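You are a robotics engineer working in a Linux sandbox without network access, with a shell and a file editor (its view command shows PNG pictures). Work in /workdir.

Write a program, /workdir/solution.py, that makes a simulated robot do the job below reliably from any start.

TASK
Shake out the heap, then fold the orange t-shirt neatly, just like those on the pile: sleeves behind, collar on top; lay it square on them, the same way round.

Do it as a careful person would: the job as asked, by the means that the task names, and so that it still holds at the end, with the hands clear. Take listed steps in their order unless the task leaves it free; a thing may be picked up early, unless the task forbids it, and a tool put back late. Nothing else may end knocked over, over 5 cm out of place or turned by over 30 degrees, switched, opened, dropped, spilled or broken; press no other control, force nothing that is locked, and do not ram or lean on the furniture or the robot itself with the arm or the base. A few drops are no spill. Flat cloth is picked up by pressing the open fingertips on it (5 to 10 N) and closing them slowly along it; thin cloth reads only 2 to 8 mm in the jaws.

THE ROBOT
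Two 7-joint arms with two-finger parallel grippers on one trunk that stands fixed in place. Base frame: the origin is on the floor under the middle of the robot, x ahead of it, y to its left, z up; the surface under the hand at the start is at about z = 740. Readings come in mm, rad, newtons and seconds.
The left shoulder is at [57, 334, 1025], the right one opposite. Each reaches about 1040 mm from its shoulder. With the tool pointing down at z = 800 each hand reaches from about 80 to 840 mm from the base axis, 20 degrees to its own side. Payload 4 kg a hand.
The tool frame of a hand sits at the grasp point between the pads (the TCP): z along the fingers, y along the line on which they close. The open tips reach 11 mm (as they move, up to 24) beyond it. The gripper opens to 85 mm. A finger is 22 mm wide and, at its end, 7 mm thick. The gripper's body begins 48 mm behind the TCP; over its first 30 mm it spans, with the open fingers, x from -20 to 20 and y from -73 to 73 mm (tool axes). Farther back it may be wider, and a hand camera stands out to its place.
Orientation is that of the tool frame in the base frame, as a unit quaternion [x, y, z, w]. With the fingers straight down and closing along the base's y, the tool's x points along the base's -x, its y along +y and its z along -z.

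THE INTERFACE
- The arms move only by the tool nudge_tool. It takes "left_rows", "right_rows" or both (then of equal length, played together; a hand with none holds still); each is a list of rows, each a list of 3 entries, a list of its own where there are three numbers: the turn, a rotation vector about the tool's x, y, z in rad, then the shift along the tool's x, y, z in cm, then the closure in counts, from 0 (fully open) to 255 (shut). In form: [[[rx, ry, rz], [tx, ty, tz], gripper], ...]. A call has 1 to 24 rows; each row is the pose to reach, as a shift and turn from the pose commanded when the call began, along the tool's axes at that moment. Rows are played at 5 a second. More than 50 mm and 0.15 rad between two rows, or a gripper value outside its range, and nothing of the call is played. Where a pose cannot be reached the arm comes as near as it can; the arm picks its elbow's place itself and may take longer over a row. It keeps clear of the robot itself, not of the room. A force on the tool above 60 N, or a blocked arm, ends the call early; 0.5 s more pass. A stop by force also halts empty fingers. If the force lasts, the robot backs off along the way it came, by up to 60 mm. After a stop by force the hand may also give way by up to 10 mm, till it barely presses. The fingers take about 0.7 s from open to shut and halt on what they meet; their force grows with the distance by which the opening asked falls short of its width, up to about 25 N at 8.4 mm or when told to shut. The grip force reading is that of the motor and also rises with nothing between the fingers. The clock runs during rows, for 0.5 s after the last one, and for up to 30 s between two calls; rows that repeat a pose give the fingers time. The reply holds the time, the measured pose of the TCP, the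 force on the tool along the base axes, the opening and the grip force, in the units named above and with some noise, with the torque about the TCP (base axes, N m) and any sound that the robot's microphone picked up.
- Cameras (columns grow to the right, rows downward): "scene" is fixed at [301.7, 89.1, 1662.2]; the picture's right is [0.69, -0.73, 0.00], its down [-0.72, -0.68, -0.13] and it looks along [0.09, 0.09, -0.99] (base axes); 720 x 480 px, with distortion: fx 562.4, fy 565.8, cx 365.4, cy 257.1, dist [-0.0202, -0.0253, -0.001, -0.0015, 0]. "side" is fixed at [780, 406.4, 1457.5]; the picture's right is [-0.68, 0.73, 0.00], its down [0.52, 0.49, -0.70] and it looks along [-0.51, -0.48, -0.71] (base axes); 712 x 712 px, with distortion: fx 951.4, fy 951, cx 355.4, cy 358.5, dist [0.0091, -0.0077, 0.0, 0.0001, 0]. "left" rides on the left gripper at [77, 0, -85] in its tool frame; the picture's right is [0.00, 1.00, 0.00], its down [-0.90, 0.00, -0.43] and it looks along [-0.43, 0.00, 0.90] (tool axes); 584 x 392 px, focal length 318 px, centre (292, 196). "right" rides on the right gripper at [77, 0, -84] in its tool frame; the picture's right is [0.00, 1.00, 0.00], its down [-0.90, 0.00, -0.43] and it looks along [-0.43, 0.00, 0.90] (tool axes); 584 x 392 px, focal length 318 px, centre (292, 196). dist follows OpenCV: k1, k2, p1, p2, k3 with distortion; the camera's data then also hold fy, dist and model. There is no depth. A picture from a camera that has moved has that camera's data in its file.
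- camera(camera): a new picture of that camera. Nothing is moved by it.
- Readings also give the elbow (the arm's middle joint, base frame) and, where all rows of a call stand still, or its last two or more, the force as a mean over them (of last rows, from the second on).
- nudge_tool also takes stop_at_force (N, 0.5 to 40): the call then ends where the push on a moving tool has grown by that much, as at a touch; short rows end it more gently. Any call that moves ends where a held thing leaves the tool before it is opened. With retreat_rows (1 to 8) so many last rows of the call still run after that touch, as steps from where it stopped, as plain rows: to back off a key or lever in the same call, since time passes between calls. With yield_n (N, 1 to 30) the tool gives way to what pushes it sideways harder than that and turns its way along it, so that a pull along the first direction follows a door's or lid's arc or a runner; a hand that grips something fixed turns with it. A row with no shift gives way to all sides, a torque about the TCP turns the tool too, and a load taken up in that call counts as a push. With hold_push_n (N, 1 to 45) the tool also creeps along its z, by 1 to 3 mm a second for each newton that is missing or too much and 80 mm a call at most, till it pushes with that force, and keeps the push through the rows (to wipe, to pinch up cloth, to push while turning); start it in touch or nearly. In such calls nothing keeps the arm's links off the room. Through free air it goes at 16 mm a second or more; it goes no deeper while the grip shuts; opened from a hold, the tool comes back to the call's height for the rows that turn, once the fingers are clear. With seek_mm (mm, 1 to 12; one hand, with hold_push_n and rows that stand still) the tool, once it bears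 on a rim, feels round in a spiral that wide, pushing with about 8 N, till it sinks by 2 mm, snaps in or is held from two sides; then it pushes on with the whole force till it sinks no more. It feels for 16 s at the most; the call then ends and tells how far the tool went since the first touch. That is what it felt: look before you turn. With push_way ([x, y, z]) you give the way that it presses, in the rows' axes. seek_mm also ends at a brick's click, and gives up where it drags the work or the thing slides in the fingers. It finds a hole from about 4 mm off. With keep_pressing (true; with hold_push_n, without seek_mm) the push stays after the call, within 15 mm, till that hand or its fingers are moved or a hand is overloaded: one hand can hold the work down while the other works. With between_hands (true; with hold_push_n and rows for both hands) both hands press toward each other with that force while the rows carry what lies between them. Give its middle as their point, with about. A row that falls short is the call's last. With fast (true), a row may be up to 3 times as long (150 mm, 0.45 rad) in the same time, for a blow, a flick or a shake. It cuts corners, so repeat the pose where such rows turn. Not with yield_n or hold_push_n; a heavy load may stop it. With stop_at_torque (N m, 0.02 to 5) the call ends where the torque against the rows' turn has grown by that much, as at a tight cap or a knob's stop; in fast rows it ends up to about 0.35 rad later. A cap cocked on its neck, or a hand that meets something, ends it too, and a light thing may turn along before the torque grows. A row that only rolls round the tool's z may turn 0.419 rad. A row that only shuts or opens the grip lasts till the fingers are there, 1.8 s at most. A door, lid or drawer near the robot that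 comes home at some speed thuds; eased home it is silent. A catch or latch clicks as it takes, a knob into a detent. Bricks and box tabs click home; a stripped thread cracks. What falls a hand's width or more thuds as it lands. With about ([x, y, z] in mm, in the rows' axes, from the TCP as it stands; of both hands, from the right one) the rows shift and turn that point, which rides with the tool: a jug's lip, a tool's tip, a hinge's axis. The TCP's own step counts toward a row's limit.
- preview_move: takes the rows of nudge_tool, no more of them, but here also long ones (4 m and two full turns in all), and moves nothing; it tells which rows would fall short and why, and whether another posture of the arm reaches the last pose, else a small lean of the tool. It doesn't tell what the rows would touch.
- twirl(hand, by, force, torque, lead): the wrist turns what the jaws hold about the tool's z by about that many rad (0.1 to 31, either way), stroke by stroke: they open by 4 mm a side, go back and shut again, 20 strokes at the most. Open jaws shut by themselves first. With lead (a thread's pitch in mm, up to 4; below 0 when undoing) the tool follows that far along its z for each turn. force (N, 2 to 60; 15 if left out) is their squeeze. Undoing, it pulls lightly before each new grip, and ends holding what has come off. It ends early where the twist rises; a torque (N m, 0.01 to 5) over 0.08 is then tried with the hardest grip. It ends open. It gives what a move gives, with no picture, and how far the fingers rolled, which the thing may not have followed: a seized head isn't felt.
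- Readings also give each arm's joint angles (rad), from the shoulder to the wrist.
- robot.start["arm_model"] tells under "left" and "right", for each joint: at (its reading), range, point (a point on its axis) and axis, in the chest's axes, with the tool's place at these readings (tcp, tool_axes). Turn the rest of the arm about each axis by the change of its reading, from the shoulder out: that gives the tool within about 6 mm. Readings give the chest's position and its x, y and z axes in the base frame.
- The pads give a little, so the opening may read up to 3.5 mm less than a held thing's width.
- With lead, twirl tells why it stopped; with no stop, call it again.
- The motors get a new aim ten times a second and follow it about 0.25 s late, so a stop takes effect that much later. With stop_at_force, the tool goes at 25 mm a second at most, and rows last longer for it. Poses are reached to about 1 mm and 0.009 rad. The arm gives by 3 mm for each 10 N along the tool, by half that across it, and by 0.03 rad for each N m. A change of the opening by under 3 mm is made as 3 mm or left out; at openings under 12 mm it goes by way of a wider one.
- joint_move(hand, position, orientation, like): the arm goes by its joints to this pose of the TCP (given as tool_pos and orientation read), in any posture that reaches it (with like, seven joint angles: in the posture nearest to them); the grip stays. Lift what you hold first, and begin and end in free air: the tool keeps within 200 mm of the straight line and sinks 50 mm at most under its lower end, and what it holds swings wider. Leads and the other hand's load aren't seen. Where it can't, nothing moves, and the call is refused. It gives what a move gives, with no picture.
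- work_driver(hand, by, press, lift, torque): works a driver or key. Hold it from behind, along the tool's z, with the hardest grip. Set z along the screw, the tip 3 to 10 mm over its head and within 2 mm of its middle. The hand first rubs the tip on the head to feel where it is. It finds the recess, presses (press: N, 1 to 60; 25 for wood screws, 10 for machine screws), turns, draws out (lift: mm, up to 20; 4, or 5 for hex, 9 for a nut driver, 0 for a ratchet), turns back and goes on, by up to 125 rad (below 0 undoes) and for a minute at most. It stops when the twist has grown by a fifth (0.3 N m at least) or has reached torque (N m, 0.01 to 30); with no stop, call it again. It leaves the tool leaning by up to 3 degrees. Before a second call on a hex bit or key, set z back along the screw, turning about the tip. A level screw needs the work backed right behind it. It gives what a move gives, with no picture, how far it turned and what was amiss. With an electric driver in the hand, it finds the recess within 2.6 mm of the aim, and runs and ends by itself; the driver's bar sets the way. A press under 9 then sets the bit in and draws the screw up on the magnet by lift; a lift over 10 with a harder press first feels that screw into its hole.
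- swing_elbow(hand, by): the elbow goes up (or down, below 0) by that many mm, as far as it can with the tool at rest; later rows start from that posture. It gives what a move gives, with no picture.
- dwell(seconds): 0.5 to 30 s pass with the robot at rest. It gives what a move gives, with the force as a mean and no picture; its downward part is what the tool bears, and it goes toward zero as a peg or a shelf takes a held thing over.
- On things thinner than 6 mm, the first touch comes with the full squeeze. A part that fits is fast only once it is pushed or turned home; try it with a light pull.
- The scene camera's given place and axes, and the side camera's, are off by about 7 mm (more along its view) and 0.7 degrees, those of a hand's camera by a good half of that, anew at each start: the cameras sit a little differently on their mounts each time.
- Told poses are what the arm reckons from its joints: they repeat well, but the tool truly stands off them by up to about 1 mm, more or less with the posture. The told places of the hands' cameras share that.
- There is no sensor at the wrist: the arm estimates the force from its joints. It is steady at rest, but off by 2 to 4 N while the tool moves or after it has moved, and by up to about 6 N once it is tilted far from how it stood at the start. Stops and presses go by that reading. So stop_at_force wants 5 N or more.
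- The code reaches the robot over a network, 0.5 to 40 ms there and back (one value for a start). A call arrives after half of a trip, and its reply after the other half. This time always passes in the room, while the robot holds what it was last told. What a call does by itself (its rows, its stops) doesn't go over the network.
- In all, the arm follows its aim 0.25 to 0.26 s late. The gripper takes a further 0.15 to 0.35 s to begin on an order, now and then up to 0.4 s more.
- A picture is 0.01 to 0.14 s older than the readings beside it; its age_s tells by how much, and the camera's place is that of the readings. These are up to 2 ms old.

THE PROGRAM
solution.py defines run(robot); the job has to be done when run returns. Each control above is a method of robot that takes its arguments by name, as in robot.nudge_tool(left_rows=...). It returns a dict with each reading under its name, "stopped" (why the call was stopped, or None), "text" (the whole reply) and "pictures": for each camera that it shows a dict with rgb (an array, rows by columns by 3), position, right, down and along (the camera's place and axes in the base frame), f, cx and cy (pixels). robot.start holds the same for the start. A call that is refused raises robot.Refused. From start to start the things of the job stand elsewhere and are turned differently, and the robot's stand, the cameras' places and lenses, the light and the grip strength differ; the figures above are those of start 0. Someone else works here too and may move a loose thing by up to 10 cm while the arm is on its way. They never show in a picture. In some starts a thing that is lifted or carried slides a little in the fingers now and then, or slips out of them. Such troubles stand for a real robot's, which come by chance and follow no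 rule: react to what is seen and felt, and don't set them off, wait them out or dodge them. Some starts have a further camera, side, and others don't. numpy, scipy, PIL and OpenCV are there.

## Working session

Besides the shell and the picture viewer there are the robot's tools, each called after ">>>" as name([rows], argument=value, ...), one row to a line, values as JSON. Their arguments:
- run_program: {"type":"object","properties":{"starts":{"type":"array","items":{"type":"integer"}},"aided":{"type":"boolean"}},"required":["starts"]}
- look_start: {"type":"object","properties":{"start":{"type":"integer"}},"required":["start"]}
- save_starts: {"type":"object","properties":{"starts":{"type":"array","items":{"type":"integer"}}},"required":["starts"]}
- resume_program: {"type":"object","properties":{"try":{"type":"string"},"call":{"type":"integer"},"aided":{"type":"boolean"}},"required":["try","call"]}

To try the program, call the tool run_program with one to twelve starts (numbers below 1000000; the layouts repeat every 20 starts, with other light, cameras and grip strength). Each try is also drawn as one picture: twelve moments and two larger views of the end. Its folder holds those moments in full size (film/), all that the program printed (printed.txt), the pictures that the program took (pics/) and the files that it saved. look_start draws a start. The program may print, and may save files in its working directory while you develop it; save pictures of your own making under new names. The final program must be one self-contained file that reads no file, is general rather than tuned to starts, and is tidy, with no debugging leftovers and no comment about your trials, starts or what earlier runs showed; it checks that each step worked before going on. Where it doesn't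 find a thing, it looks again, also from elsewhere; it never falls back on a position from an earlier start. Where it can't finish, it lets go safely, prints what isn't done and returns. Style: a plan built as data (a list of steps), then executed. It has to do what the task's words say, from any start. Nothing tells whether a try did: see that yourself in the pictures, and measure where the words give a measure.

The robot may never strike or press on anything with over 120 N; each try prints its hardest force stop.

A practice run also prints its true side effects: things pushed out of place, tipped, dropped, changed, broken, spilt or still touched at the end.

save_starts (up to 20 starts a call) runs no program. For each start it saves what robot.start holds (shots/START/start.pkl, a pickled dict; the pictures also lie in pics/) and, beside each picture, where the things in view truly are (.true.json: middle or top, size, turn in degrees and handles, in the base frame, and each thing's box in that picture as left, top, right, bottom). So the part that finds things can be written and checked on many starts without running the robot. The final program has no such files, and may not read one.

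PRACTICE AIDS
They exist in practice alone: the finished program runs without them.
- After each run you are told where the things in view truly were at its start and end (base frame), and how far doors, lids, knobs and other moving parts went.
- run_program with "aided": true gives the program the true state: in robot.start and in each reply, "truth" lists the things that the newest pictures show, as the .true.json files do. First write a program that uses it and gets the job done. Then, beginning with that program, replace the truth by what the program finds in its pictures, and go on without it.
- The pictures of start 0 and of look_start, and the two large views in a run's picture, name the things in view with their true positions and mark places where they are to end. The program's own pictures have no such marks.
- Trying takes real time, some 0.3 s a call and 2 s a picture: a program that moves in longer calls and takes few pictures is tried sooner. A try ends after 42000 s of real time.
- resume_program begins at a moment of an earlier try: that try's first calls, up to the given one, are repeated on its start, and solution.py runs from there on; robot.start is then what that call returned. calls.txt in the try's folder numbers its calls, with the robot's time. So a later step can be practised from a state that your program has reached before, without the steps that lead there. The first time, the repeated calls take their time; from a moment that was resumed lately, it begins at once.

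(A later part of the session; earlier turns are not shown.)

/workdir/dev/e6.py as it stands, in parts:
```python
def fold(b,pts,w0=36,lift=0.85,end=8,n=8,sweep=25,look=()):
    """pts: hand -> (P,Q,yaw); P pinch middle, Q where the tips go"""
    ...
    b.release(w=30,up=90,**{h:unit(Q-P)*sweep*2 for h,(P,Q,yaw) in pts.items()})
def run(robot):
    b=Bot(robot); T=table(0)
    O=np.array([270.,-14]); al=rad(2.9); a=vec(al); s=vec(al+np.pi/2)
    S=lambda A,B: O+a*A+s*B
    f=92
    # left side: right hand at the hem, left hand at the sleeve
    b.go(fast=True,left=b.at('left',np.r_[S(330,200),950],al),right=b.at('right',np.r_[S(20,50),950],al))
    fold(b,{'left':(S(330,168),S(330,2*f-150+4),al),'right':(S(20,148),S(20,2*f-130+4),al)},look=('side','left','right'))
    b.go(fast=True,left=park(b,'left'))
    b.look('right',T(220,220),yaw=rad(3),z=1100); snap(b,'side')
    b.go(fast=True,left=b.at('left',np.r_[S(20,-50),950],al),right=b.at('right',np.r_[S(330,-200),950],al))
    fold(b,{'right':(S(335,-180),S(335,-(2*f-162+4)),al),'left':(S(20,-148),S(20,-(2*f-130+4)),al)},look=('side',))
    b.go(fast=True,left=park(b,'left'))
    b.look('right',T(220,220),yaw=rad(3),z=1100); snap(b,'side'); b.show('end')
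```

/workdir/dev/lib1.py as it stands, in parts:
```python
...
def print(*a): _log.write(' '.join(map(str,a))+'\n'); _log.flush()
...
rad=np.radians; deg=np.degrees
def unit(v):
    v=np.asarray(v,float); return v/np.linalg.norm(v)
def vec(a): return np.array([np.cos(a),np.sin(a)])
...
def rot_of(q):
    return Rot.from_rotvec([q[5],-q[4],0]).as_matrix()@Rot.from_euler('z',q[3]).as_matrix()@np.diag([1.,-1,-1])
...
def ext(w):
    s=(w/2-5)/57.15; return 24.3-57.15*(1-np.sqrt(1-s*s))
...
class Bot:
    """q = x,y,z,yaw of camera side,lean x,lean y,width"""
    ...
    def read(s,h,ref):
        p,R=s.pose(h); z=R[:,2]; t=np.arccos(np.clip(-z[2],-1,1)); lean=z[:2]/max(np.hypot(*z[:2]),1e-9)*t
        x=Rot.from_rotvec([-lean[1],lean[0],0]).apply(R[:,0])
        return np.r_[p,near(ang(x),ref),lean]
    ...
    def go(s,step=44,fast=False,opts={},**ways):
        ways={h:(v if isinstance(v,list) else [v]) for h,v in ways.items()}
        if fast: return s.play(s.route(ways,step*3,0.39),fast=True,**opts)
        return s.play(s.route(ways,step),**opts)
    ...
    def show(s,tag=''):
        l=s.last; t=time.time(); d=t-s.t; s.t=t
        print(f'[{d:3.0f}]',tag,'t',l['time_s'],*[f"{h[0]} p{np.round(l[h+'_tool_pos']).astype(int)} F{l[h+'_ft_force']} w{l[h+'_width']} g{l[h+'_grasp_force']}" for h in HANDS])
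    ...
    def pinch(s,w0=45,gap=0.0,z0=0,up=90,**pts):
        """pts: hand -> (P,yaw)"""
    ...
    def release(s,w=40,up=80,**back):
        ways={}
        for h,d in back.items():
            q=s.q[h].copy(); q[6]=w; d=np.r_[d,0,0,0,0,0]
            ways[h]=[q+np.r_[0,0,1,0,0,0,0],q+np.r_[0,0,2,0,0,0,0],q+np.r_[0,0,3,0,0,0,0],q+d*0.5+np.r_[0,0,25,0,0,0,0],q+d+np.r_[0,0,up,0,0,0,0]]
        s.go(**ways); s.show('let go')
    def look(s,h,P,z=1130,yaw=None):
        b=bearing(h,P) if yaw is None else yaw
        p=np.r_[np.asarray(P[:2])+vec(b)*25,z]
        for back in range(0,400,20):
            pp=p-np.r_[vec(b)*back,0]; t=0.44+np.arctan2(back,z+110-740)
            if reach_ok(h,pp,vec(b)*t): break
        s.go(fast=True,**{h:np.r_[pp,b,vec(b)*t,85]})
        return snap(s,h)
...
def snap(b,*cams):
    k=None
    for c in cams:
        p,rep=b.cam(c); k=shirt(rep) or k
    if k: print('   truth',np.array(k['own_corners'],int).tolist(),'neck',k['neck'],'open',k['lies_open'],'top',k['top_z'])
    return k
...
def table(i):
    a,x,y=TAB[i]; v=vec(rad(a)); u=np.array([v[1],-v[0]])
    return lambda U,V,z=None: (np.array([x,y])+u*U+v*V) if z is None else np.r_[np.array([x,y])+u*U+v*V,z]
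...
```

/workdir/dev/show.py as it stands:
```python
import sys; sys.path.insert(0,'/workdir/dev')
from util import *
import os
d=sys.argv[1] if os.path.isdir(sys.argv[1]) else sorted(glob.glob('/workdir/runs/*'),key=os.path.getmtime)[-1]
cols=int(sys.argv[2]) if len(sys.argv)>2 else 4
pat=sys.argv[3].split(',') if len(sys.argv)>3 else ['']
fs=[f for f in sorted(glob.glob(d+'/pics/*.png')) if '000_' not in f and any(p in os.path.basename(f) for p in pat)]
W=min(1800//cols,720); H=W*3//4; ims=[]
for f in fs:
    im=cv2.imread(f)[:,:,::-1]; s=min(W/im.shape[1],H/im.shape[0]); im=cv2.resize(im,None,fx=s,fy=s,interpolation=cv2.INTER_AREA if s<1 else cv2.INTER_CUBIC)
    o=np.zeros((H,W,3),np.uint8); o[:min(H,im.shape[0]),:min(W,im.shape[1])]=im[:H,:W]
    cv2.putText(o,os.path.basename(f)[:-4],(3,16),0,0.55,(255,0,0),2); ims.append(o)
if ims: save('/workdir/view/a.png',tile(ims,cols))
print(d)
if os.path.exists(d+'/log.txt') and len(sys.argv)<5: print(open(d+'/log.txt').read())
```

View /workdir/view/a.png

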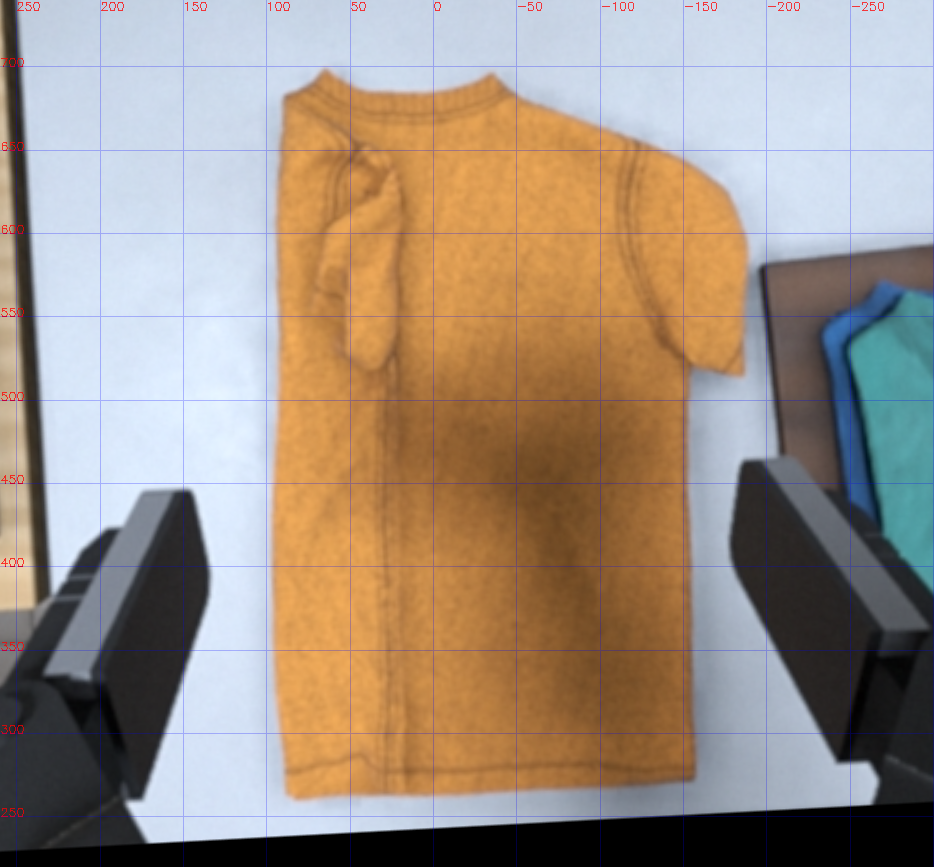

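View /workdir/runs/007_start0/film.png

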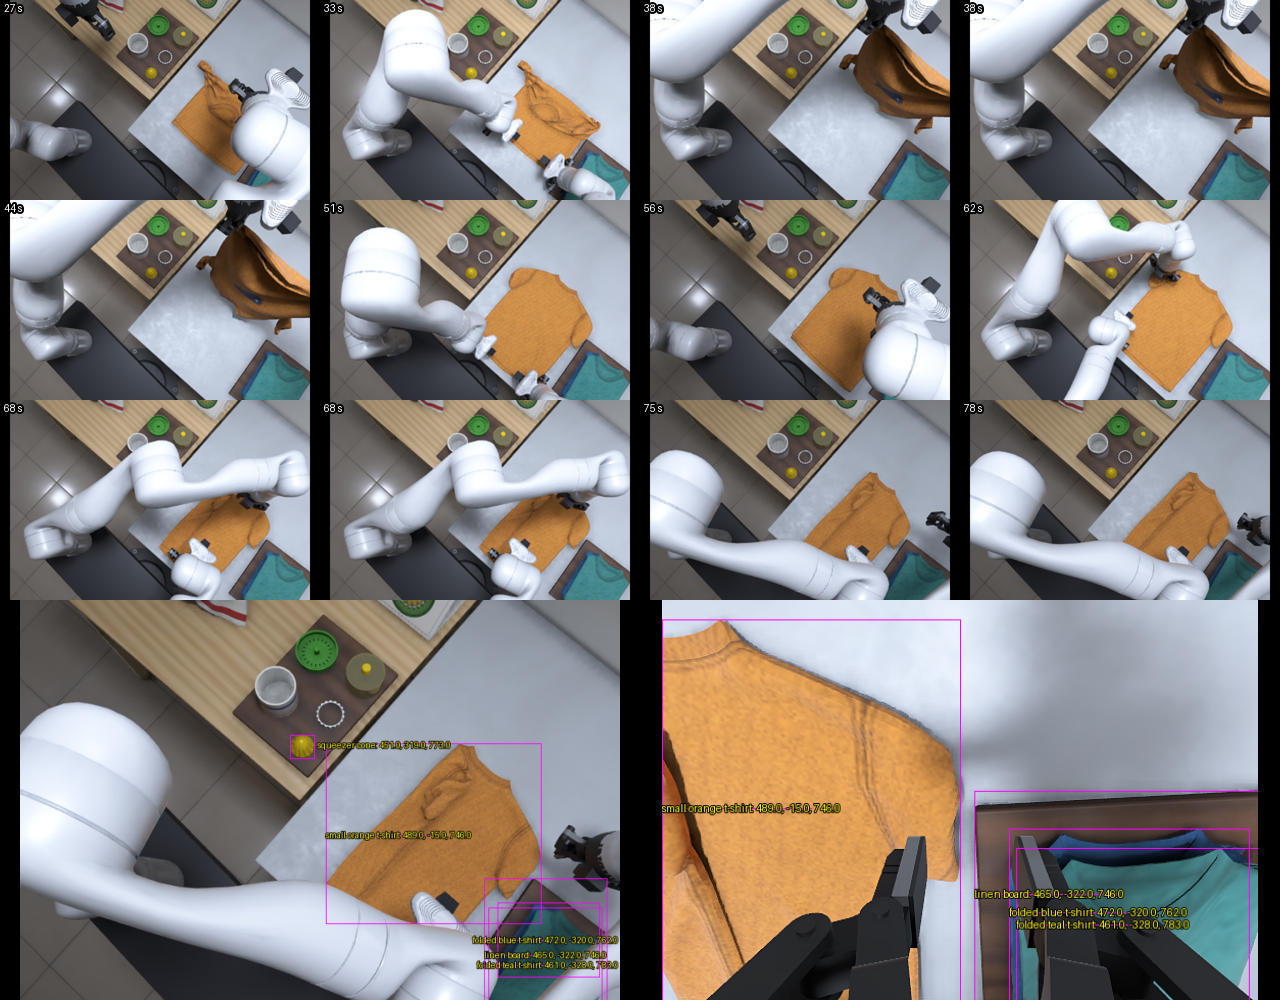

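```bash
cd /workdir; cat > dev/kin.py <<'EOF'
import numpy as np, pickle
from scipy.spatial.transform import Rotation as Rot
S=pickle.load(open('/workdir/shots/0/start.pkl','rb'))
def fk(h,q,S=S):
    m=S['arm_model'][h]
    R=np.eye(3); t=np.zeros(3); pts=[]
    for pt,axis,at,a in zip(m['point'],m['axis'],m['at'],q):
        p=R@np.array(pt)+t; ax=R@np.array(axis); pts.append(p)
        Q=Rot.from_rotvec(ax*(a-at)).as_matrix(); R=Q@R; t=Q@(t-p)+p
    pts.append(R@np.array(m['tcp'])+t)
    return np.array(pts)+S['chest position']
if __name__=='__main__':
    print(fk('left',[0.579, 0.473, -0.623, 1.642, 0.295, 1.124, -1.325]).round())
    print(fk('right',[0.654, 0.833, 0.819, 1.276, -0.6, 1.274, 0.216]).round())
EOF
python dev/kin.py; cat runs/007_start0/calls.txt | tail -25; python - <<'EOF'
import pickle
S=pickle.load(open('/workdir/shots/0/start.pkl','rb'))
print(S.keys()); print(S['text'][:1500] if 'text' in S else '')
EOF
```

```text
[[  60.  330.  897.]
 [  63.  334. 1025.]
 [ 146.  287. 1212.]
 [ 221.  232. 1401.]
 [ 269.   50. 1313.]
 [ 296.  -42. 1267.]
 [ 296.  -42. 1099.]
 [ 295.  -42.  957.]]
[[  60. -330.  897.]
 [  63. -334. 1025.]
 [ 191. -245. 1166.]
 [ 314. -145. 1304.]
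 [ 511. -172. 1241.]
 [ 611. -188. 1210.]
 [ 611. -188. 1043.]
 [ 612. -188.  901.]]
34 51.0 s nudge_tool
35 52.7 s nudge_tool
36 54.4 s nudge_tool
37 56.5 s nudge_tool
38 56.5 s camera
39 56.5 s camera
40 58.6 s nudge_tool
41 60.8 s nudge_tool
42 62.1 s nudge_tool
43 64.0 s nudge_tool
44 64.0 s camera
45 64.0 s camera
46 64.0 s camera
47 66.1 s nudge_tool
48 66.2 s camera
49 66.2 s camera
50 66.2 s camera
51 68.1 s nudge_tool
52 70.2 s nudge_tool
53 71.5 s nudge_tool
54 71.5 s camera
55 71.6 s camera
56 74.7 s nudge_tool
57 76.7 s nudge_tool
58 77.9 s nudge_tool
dict_keys(['stopped', 'text', 'time_s', 'left_tool_pos', 'left_orientation', 'left_ft_force', 'left_torque', 'left_width', 'left_grasp_force', 'left_joint angles', 'left_elbow', 'right_tool_pos', 'right_orientation', 'right_ft_force', 'right_torque', 'right_width', 'right_grasp_force', 'right_joint angles', 'right_elbow', 'chest position', 'chest axes', 'pictures', 'arm_model'])
time_s: 0.0
left_tool_pos: [529.9, 320.7, 1016.7]
left_orientation: [-0.001, 1.0, 0.0, 0.0]
left_ft_force: [0.0, 0.0, 0.0]
left_torque: [0.0, 0.0, 0.0]
left_width: 85.1
left_grasp_force: 0.2
left_joint angles: [-0.668, 0.853, -1.492, 1.407, 0.852, 1.62, 2.412]
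left_elbow: [298.9, 533.0, 1305.9]
right_tool_pos: [447.3, -106.1, 1105.7]
right_orientation: [-0.001, 1.0, 0.0, -0.001]
right_ft_force: [0.0, 0.0, 0.0]
right_torque: [0.0, 0.0, 0.0]
right_width: 85.1
right_grasp_force: 0.1
right_joint angles: [0.267, 0.351, -0.387, 1.265, 0.129, 1.552, 2.506]
right_elbow: [199.1, -298.1, 1420.9]
chest position: [-0.2, 0.0, 1024.9]
chest axes: [[1.0, 0.0003, 0.0], [-0.0003, 1.0, 0.0], [0.0, 0.0, 1.0]]
```

```bash
cd /workdir; python - <<'EOF'
s=open('dev/e6.py').read()
open('dev/lib1b.py','w').write(s[:s.index('def run(')])
EOF
cat > dev/e7.py <<'EOF'
def run(robot):
    b=Bot(robot); T=table(0)
    O=np.array([267.,0]); al=rad(1.8); a=vec(al); s=vec(al+np.pi/2)
    S=lambda A,B: O+a*A+s*B
    f=92
    fold(b,{'right':(S(300,-178),S(298,-(2*f-160)),al)},look=('side',))
    k=b.look('right',T(220,220),yaw=rad(3),z=1100); snap(b,'side')
    H=np.array(k['own_corners'][0][:2])
    fold(b,{'right':(H+a*20+s*8,S(22,-(2*f-130)),al)},look=('side',))
    b.look('right',T(220,220),yaw=rad(3),z=1100); snap(b,'side'); b.show('end')
EOF
cat dev/lib1.py dev/lib1b.py dev/e7.py > solution.py
```

```text
(no output)
```

>>> resume_program(try="007_start0", call=55, aided=true)

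```text
start 0: the program ran to its end; ended at 92 s after 20 calls; force stops 0; side effects: none; picture: runs/008_start0/film.png
truly, at the start (base frame, mm): small orange t-shirt middle [448.0, 87.0, 772.0], its own corners (two of the hem, then the upper outer ends) [[527.0, 85.0, 741.0], [454.0, 83.0, 741.0], [408.0, 190.0, 741.0], [496.0, 6.0, 741.0]], the middle of its top edge [366.0, 118.0, 745.0], 20% lying open; squeezer cover middle [641.0, 326.0, 785.0], turned -87.0 degrees; pip ring middle [538.0, 324.0, 759.0], turned -87.0 degrees; squeezer cone middle [451.0, 319.0, 773.0], turned -87.0 degrees; squeezer beaker middle [490.0, 425.0, 787.0], turned -87.0 degrees; squeezer board middle [553.0, 381.0, 746.0], turned -87.0 degrees; squeezer strainer middle [615.0, 438.0, 765.0], turned -87.0 degrees; folded teal t-shirt middle [461.0, -328.0, 783.0], turned -82.0 degrees; folded blue t-shirt middle [472.0, -320.0, 762.0], turned -85.0 degrees; linen board middle [465.0, -322.0, 746.0], turned -84.0 degrees; citrus squeezer leaflet middle [890.0, 505.0, 873.0], turned -87.0 degrees
truly, at the end (base frame, mm): small orange t-shirt middle [491.0, 0.0, 748.0], its own corners (two of the hem, then the upper outer ends) [[262.0, -58.0, 758.0], [274.0, 19.0, 756.0], [571.0, 43.0, 756.0], [559.0, -19.0, 753.0]], the middle of its top edge [692.0, 3.0, 742.0], 51% lying open; squeezer beaker middle [490.0, 425.0, 787.0], turned -87.0 degrees; squeezer cone middle [451.0, 319.0, 773.0], turned -87.0 degrees; pip ring middle [538.0, 324.0, 759.0], turned -87.0 degrees; squeezer board middle [553.0, 381.0, 746.0], turned -87.0 degrees; squeezer strainer middle [615.0, 438.0, 765.0], turned -87.0 degrees; squeezer cover middle [641.0, 326.0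, 785.0], turned -87.0 degrees; folded teal t-shirt middle [465.0, -317.0, 783.0], turned -80.0 degrees
```

```bash
cd /workdir; python dev/show.py last 3
```

```text
/workdir/runs/008_start0
   short right 6 [1.06 0.89 5.9  0.   0.01 0.   0.  ] [0.73, 0.965, 0.766, 1.531, -0.766, 0.96, 0.304]
[  9] pressed t 74.3 l p[ 378  420 1119] F[1.0, 0.7, 0.7] w85.1 g0.0 r p[ 574 -168  769] F[-5.4, -1.3, 13.3] w37.2 g1.1
[ 14] pinched t 75.4 l p[ 378  420 1119] F[0.7, 0.7, 0.8] w85.1 g0.2 r p[ 576 -172  770] F[-0.6, -3.1, 17.9] w4.0 g24.7
   truth [[268, -158, 747], [273, 27, 757], [571, 39, 757], [577, -172, 741]] neck [691.0, 1.0, 742.0] open 0.71 top 775.0
[ 28] folded t 77.6 l p[ 378  420 1120] F[0.2, 1.2, 0.7] w85.1 g0.0 r p[564 -12 771] F[-1.3, -1.2, 8.0] w4.0 g24.8
   truth [[263, -99, 749], [273, 27, 757], [572, 42, 757], [564, -12, 744]] neck [693.0, 5.0, 742.0] open 0.53 top 775.0
[ 29] let go t 80.1 l p[ 379  420 1119] F[0.5, 1.2, 0.7] w85.1 g0.1 r p[560  38 855] F[-0.6, 0.3, -0.8] w29.9 g0.2
   truth [[262, -99, 750], [274, 27, 757], [571, 44, 756], [560, -18, 752]] neck [692.0, 3.0, 742.0] open 0.54 top 777.0
   truth [[262, -99, 750], [274, 27, 757], [571, 44, 756], [560, -18, 752]] neck [692.0, 3.0, 742.0] open 0.54 top 777.0
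[ 16] pressed t 84.7 l p[ 378  420 1119] F[1.0, 1.7, 0.8] w85.1 g0.0 r p[282 -90 766] F[-1.2, -0.2, 11.2] w37.2 g2.3
[ 18] pinched t 86.3 l p[ 378  420 1119] F[1.0, 1.8, 0.6] w85.1 g0.0 r p[282 -91 768] F[0.2, -1.9, 16.8] w4.8 g11.4
   truth [[262, -94, 753], [273, 18, 757], [571, 43, 756], [559, -19, 753]] neck [692.0, 3.0, 742.0] open 0.52 top 776.0
[ 38] folded t 89.2 l p[ 379  420 1119] F[0.9, 1.9, 0.5] w85.1 g0.0 r p[289 -54 769] F[-0.1, -0.5, 4.5] w3.3 g24.6
   truth [[269, -54, 754], [274, 18, 756], [571, 43, 756], [559, -19, 753]] neck [692.0, 3.0, 742.0] open 0.5 top 776.0
[ 19] let go t 90.9 l p[ 379  420 1119] F[1.1, 1.5, 0.0] w85.1 g0.1 r p[301  -6 859] F[-1.7, 0.7, -0.9] w30.4 g0.1
   truth [[262, -58, 758], [274, 19, 756], [571, 43, 756], [559, -19, 753]] neck [692.0, 3.0, 742.0] open 0.51 top 776.0
   truth [[262, -58, 758], [274, 19, 756], [571, 43, 756], [559, -19, 753]] neck [692.0, 3.0, 742.0] open 0.51 top 776.0
[  4] end t 92.0 l p[ 379  420 1119] F[0.7, 1.6, 0.0] w85.1 g0.1 r p[ 503    0 1099] F[-1.3, 1.5, 0.0] w85.1 g0.1
```

View /workdir/view/a.png

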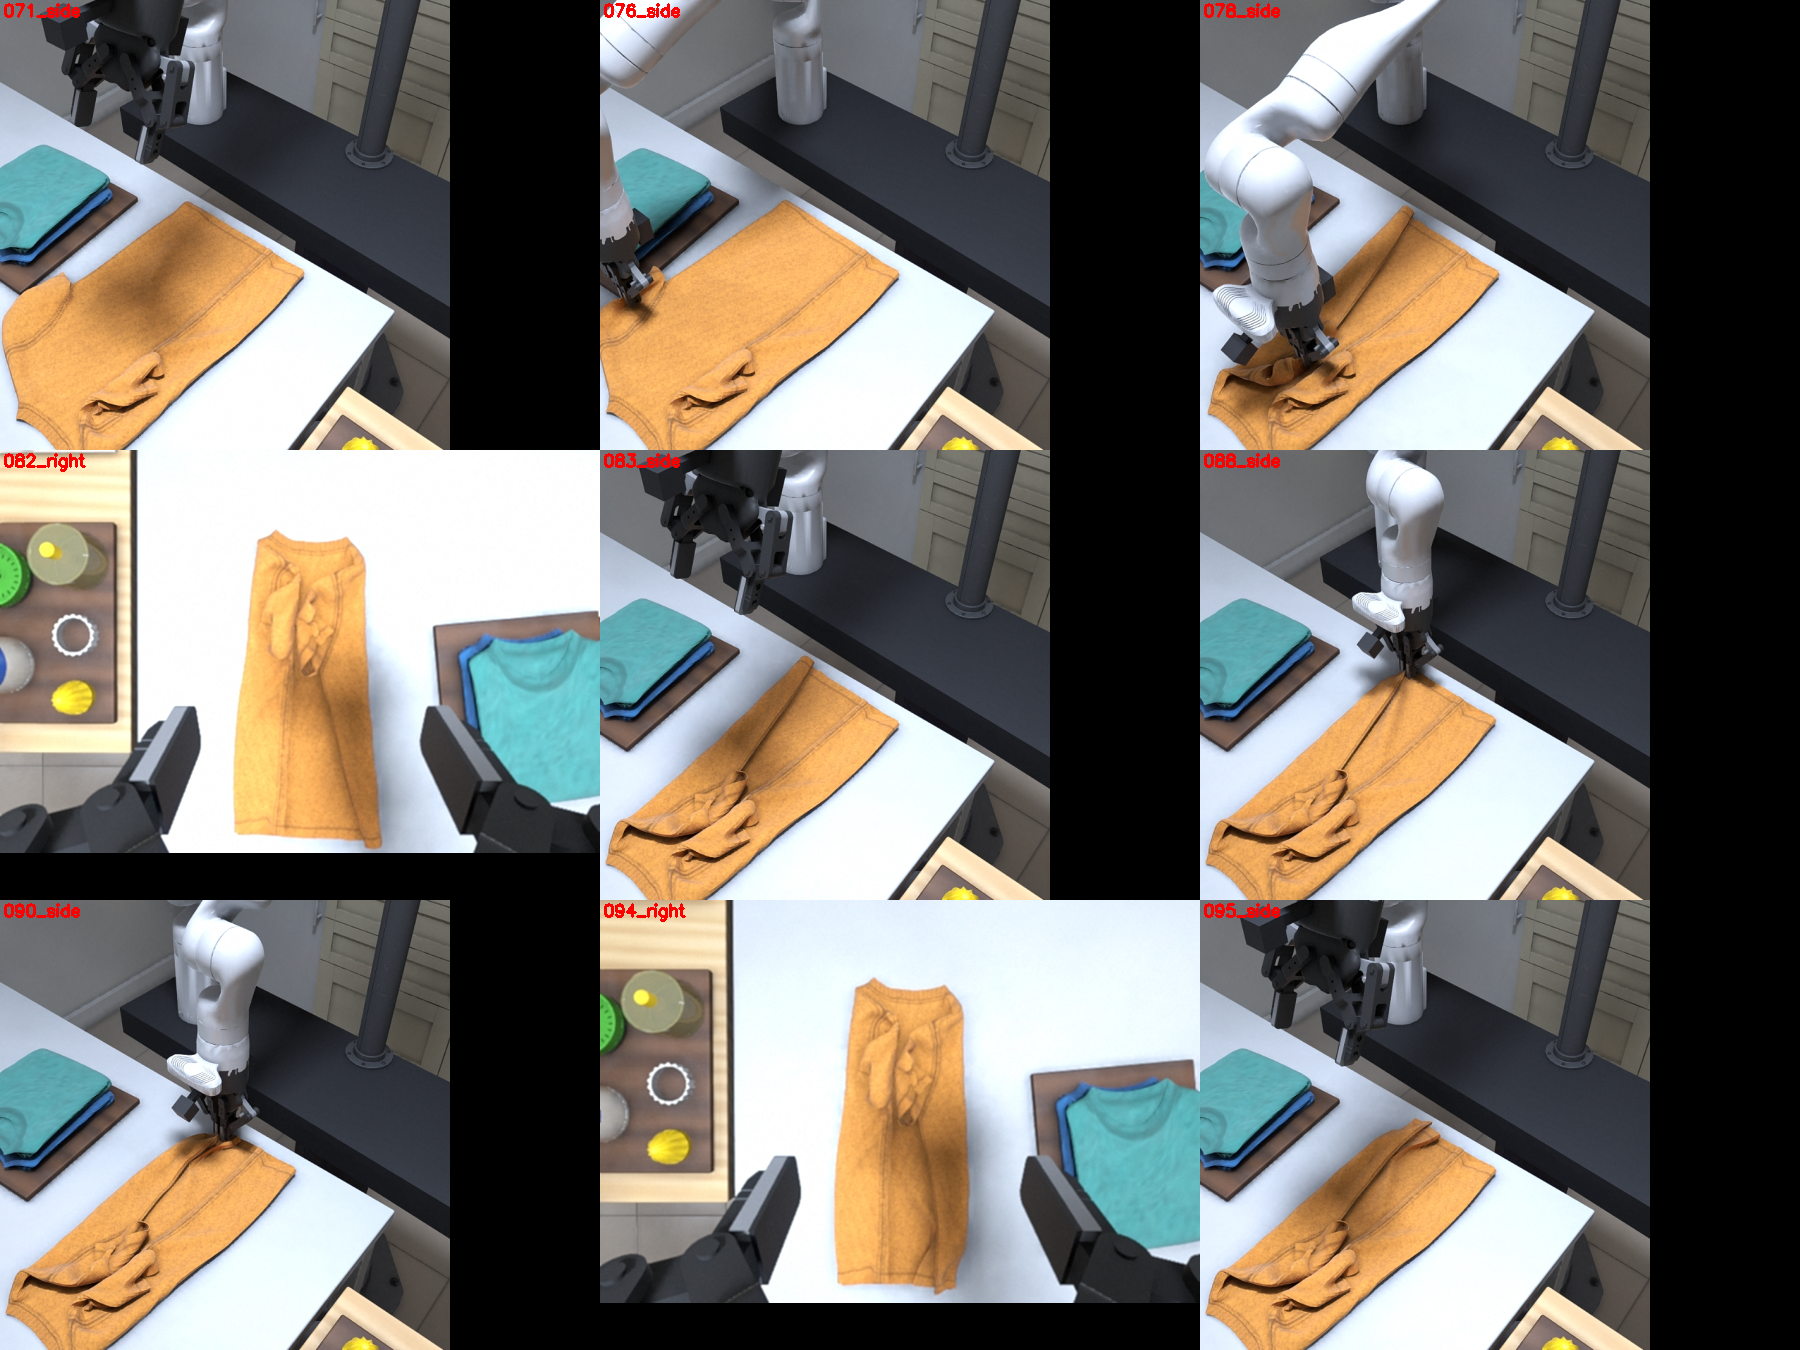

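```bash
cd /workdir; tail -3 runs/008_start0/calls.txt; cat >> dev/lib1b.py <<'EOF'
def fold1(b,h,P,Q,yaw,w0=30,lift=0.75,end=12,tilt=0.5,n=10,sweep=30,look=(),mid=()):
    b.pinch(w0=w0,**{h:(P,yaw)}); snap(b,*look)
    r=np.linalg.norm(Q-P)/2; d=unit(Q-P); ways=[]
    for t in np.linspace(0,1,n+1)[1:]:
        f=0.25*(1-np.cos(np.pi*t))+0.5*t
        lean=-d*tilt*t
        tip=np.r_[P+(Q-P)*f,742+end*t+lift*r*np.sin(np.pi*t)]
        q=np.r_[tip,yaw,lean,0]; q[:3]-=rot_of(q)[:,2]*24.3
        ways.append(q)
    if mid:
        b.go(**{h:ways[:7]}); snap(b,*mid); ways=ways[7:]
    b.go(**{h:ways}); b.show('folded'); snap(b,*look)
    b.release(w=22,up=70,**{h:d*sweep*2})
EOF
cat > dev/e8.py <<'EOF'
def run(robot):
    b=Bot(robot); T=table(0)
    b.go(fast=True,right=b.at('right',np.r_[680,3,950],rad(90),lean=np.zeros(2)))
    fold1(b,'right',np.array([683.,3]),np.array([268.,0]),rad(90),look=('side',),mid=('side',))
    b.look('right',T(220,150),yaw=rad(3),z=1050); snap(b,'side'); b.show('end')
EOF
cat dev/lib1.py dev/lib1b.py dev/e8.py > solution.py
```

```text
73 92.0 s nudge_tool
74 92.1 s camera
75 92.1 s camera
```

>>> resume_program(try="008_start0", call=75, aided=true)

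```text
start 0: the program ran to its end; ended at 109 s after 13 calls; force stops 0; side effects: none; picture: runs/009_start0/film.png
truly, at the start (base frame, mm): small orange t-shirt middle [448.0, 87.0, 772.0], its own corners (two of the hem, then the upper outer ends) [[527.0, 85.0, 741.0], [454.0, 83.0, 741.0], [408.0, 190.0, 741.0], [496.0, 6.0, 741.0]], the middle of its top edge [366.0, 118.0, 745.0], 20% lying open; squeezer cover middle [641.0, 326.0, 785.0], turned -87.0 degrees; pip ring middle [538.0, 324.0, 759.0], turned -87.0 degrees; squeezer cone middle [451.0, 319.0, 773.0], turned -87.0 degrees; squeezer beaker middle [490.0, 425.0, 787.0], turned -87.0 degrees; squeezer board middle [553.0, 381.0, 746.0], turned -87.0 degrees; squeezer strainer middle [615.0, 438.0, 765.0], turned -87.0 degrees; folded teal t-shirt middle [461.0, -328.0, 783.0], turned -82.0 degrees; folded blue t-shirt middle [472.0, -320.0, 762.0], turned -85.0 degrees; linen board middle [465.0, -322.0, 746.0], turned -84.0 degrees; citrus squeezer leaflet middle [890.0, 505.0, 873.0], turned -87.0 degrees
truly, at the end (base frame, mm): small orange t-shirt middle [385.0, -1.0, 757.0], its own corners (two of the hem, then the upper outer ends) [[260.0, -79.0, 755.0], [276.0, 24.0, 750.0], [436.0, 60.0, 769.0], [450.0, -26.0, 750.0]], the middle of its top edge [276.0, -1.0, 763.0], 27% lying open; squeezer beaker middle [490.0, 425.0, 787.0], turned -87.0 degrees; squeezer cone middle [451.0, 319.0, 773.0], turned -87.0 degrees; pip ring middle [538.0, 324.0, 759.0], turned -87.0 degrees; folded teal t-shirt middle [465.0, -317.0, 783.0], turned -80.0 degrees; squeezer board middle [553.0, 381.0, 746.0], turned -87.0 degrees; folded blue t-shirt middle [476.0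, -307.0, 762.0], turned -83.0 degrees; squeezer strainer middle [615.0, 438.0, 765.0], turned -87.0 degrees; linen board middle [470.0, -311.0, 746.0], turned -82.0 degrees; squeezer cover middle [641.0, 326.0, 785.0], turned -87.0 degrees
```

```bash
cd /workdir; python dev/show.py last 3
```

```text
/workdir/runs/009_start0
[  9] pressed t 98.1 l p[ 378  420 1119] F[0.2, 0.2, 0.2] w85.1 g0.1 r p[683   2 765] F[-2.2, 0.4, 1.5] w30.4 g0.3
[  8] pinched t 99.2 l p[ 379  420 1119] F[0.3, 0.1, 0.2] w85.1 g0.1 r p[682   2 766] F[-0.1, 0.4, 1.2] w2.4 g24.7
   truth [[271, -76, 757], [284, 24, 756], [582, 42, 756], [571, -19, 753]] neck [683.0, 4.0, 741.0] open 0.51 top 776.0
   truth [[271, -76, 757], [284, 24, 756], [473, 66, 763], [468, -21, 752]] neck [374.0, 3.0, 875.0] open 0.3 top 885.0
[ 57] folded t 105.0 l p[ 379  420 1119] F[0.7, 0.5, -0.4] w85.1 g0.1 r p[257   0 775] F[0.2, 1.4, 0.4] w2.4 g24.9
   truth [[260, -79, 755], [275, 24, 748], [433, 60, 770], [449, -26, 752]] neck [269.0, 1.0, 753.0] open 0.27 top 804.0
[ 14] let go t 106.7 l p[ 379  420 1119] F[0.2, 0.1, -0.2] w85.1 g0.1 r p[197   0 846] F[0.3, 1.9, -0.2] w22.4 g0.3
   truth [[260, -79, 755], [276, 24, 750], [436, 60, 769], [450, -26, 750]] neck [276.0, -1.0, 763.0] open 0.27 top 803.0
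   truth [[260, -79, 755], [276, 24, 750], [436, 60, 769], [450, -26, 750]] neck [276.0, -1.0, 763.0] open 0.27 top 803.0
[  3] end t 108.8 l p[ 379  420 1119] F[0.1, 0.4, 0.8] w85.1 g0.1 r p[ 432   -5 1048] F[0.6, 1.6, -0.6] w85.1 g0.0
```

View /workdir/view/a.png

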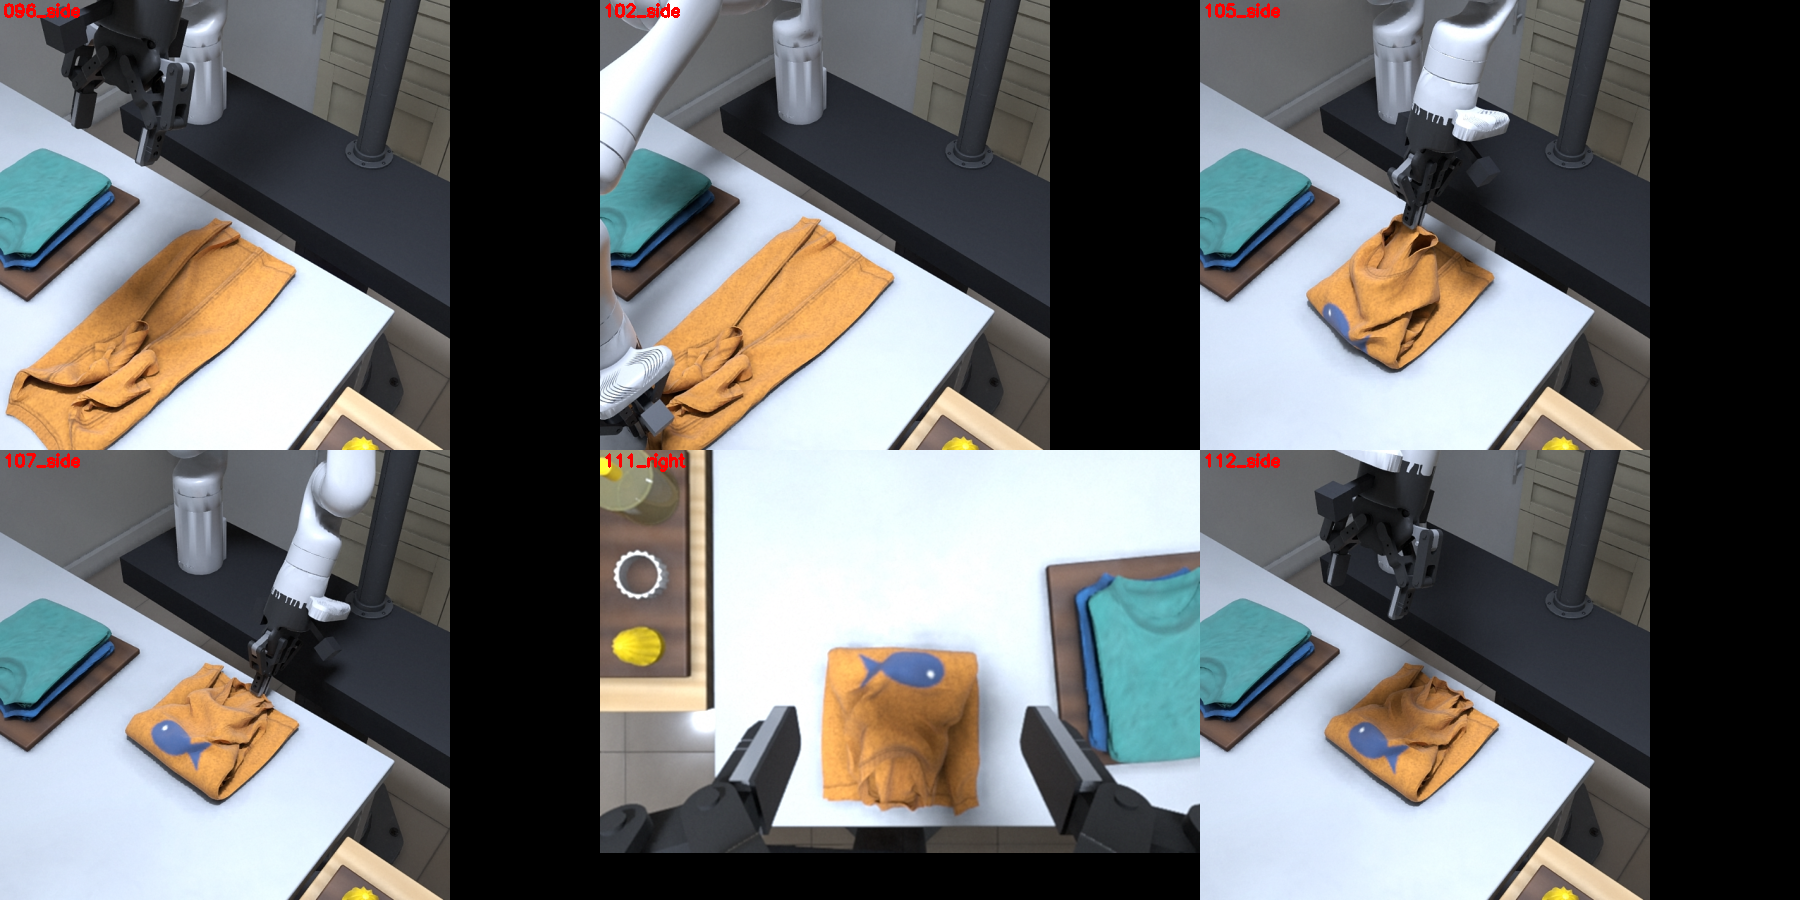

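```bash
cd /workdir; cat >> dev/lib1b.py <<'EOF'
def tipq(tip,yaw,lean=(0,0),w=0):
    q=np.r_[tip,yaw,lean,w]; q[:3]-=rot_of(q)[:,2]*ext(w); return q
EOF
cat > dev/e9.py <<'EOF'
def run(robot):
    b=Bot(robot); T=table(0)
    b.go(fast=True,right=b.at('right',np.r_[300,-8,950],rad(-90),lean=np.zeros(2)))
    fold1(b,'right',np.array([277.,-8]),np.array([655.,3]),rad(-90),look=('side',),mid=('side',),tilt=0.3)
    b.look('right',T(220,300),yaw=rad(3),z=1050); snap(b,'side'); b.show('half')
EOF
cat dev/lib1.py dev/lib1b.py dev/e9.py > solution.py
```

```text
(no output)
```

>>> resume_program(try="008_start0", call=75, aided=true)

```text
start 0: the program ran to its end; ended at 109 s after 13 calls; force stops 0; side effects: none; picture: runs/010_start0/film.png
truly, at the start (base frame, mm): small orange t-shirt middle [448.0, 87.0, 772.0], its own corners (two of the hem, then the upper outer ends) [[527.0, 85.0, 741.0], [454.0, 83.0, 741.0], [408.0, 190.0, 741.0], [496.0, 6.0, 741.0]], the middle of its top edge [366.0, 118.0, 745.0], 20% lying open; squeezer cover middle [641.0, 326.0, 785.0], turned -87.0 degrees; pip ring middle [538.0, 324.0, 759.0], turned -87.0 degrees; squeezer cone middle [451.0, 319.0, 773.0], turned -87.0 degrees; squeezer beaker middle [490.0, 425.0, 787.0], turned -87.0 degrees; squeezer board middle [553.0, 381.0, 746.0], turned -87.0 degrees; squeezer strainer middle [615.0, 438.0, 765.0], turned -87.0 degrees; folded teal t-shirt middle [461.0, -328.0, 783.0], turned -82.0 degrees; folded blue t-shirt middle [472.0, -320.0, 762.0], turned -85.0 degrees; linen board middle [465.0, -322.0, 746.0], turned -84.0 degrees; citrus squeezer leaflet middle [890.0, 505.0, 873.0], turned -87.0 degrees
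truly, at the end (base frame, mm): small orange t-shirt middle [539.0, 3.0, 756.0], its own corners (two of the hem, then the upper outer ends) [[501.0, 12.0, 779.0], [513.0, 25.0, 781.0], [563.0, 43.0, 756.0], [552.0, -19.0, 751.0]], the middle of its top edge [684.0, 5.0, 742.0], 30% lying open; squeezer beaker middle [490.0, 425.0, 787.0], turned -87.0 degrees; squeezer cone middle [451.0, 319.0, 773.0], turned -87.0 degrees; pip ring middle [538.0, 324.0, 759.0], turned -87.0 degrees; squeezer board middle [553.0, 381.0, 746.0], turned -87.0 degrees; squeezer cover middle [641.0, 326.0, 785.0], turned -87.0 degrees; squeezer strainer middle [615.0, 438.0, 765.0], turned -87.0 degrees; folded teal t-shirt middle [465.0, -317.0, 783.0], turned -80.0 degrees; folded blue t-shirt middle [476.0, -307.0, 762.0], turned -83.0 degrees
```

```bash
cd /workdir; python dev/show.py last 3
```

```text
/workdir/runs/010_start0
[  9] pressed t 97.1 l p[ 378  420 1119] F[1.0, 0.4, 0.7] w85.1 g0.1 r p[277  -7 765] F[-2.8, -0.7, 6.1] w30.4 g0.4
[  9] pinched t 98.2 l p[ 379  420 1119] F[1.0, 0.3, 0.7] w85.1 g0.1 r p[278  -7 766] F[-1.5, 1.0, 6.0] w2.4 g24.7
   truth [[252, -78, 756], [266, 18, 761], [562, 43, 756], [552, -19, 753]] neck [684.0, 5.0, 742.0] open 0.51 top 776.0
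   truth [[463, 18, 789], [470, 29, 795], [562, 43, 756], [552, -19, 753]] neck [684.0, 5.0, 742.0] open 0.34 top 874.0
   short right 63 [-3.428e+01 -1.810e+00  5.329e+01  0.000e+00  4.000e-02 -0.000e+00
  0.000e+00] [0.494, 1.405, 0.883, 0.035, -0.993, 1.946, -2.065]
[ 45] folded t 103.7 l p[ 379  420 1119] F[1.6, 0.9, 0.6] w85.1 g0.0 r p[628   1 830] F[-2.1, -0.7, -0.2] w2.4 g25.0
   truth [[502, 15, 779], [513, 29, 783], [563, 42, 757], [552, -19, 753]] neck [684.0, 5.0, 742.0] open 0.3 top 823.0
   short right 88 [-58.97  -2.35 -65.2   -0.     0.     0.     0.  ] [0.489, 1.4, 0.869, 0.028, -0.981, 1.951, -2.068]
[ 15] let go t 105.7 l p[ 379  420 1119] F[1.7, 0.9, 0.6] w85.1 g0.1 r p[629   1 835] F[-1.5, -0.5, 0.2] w22.4 g0.0
   truth [[501, 12, 779], [513, 25, 781], [563, 43, 756], [552, -19, 751]] neck [684.0, 5.0, 742.0] open 0.3 top 807.0
   truth [[501, 12, 779], [513, 25, 781], [563, 43, 756], [552, -19, 751]] neck [684.0, 5.0, 742.0] open 0.3 top 807.0
[  4] half t 108.7 l p[ 379  420 1119] F[0.7, 0.1, 1.1] w85.1 g0.0 r p[ 582    2 1050] F[-0.5, 1.5, -1.0] w85.1 g0.1
```

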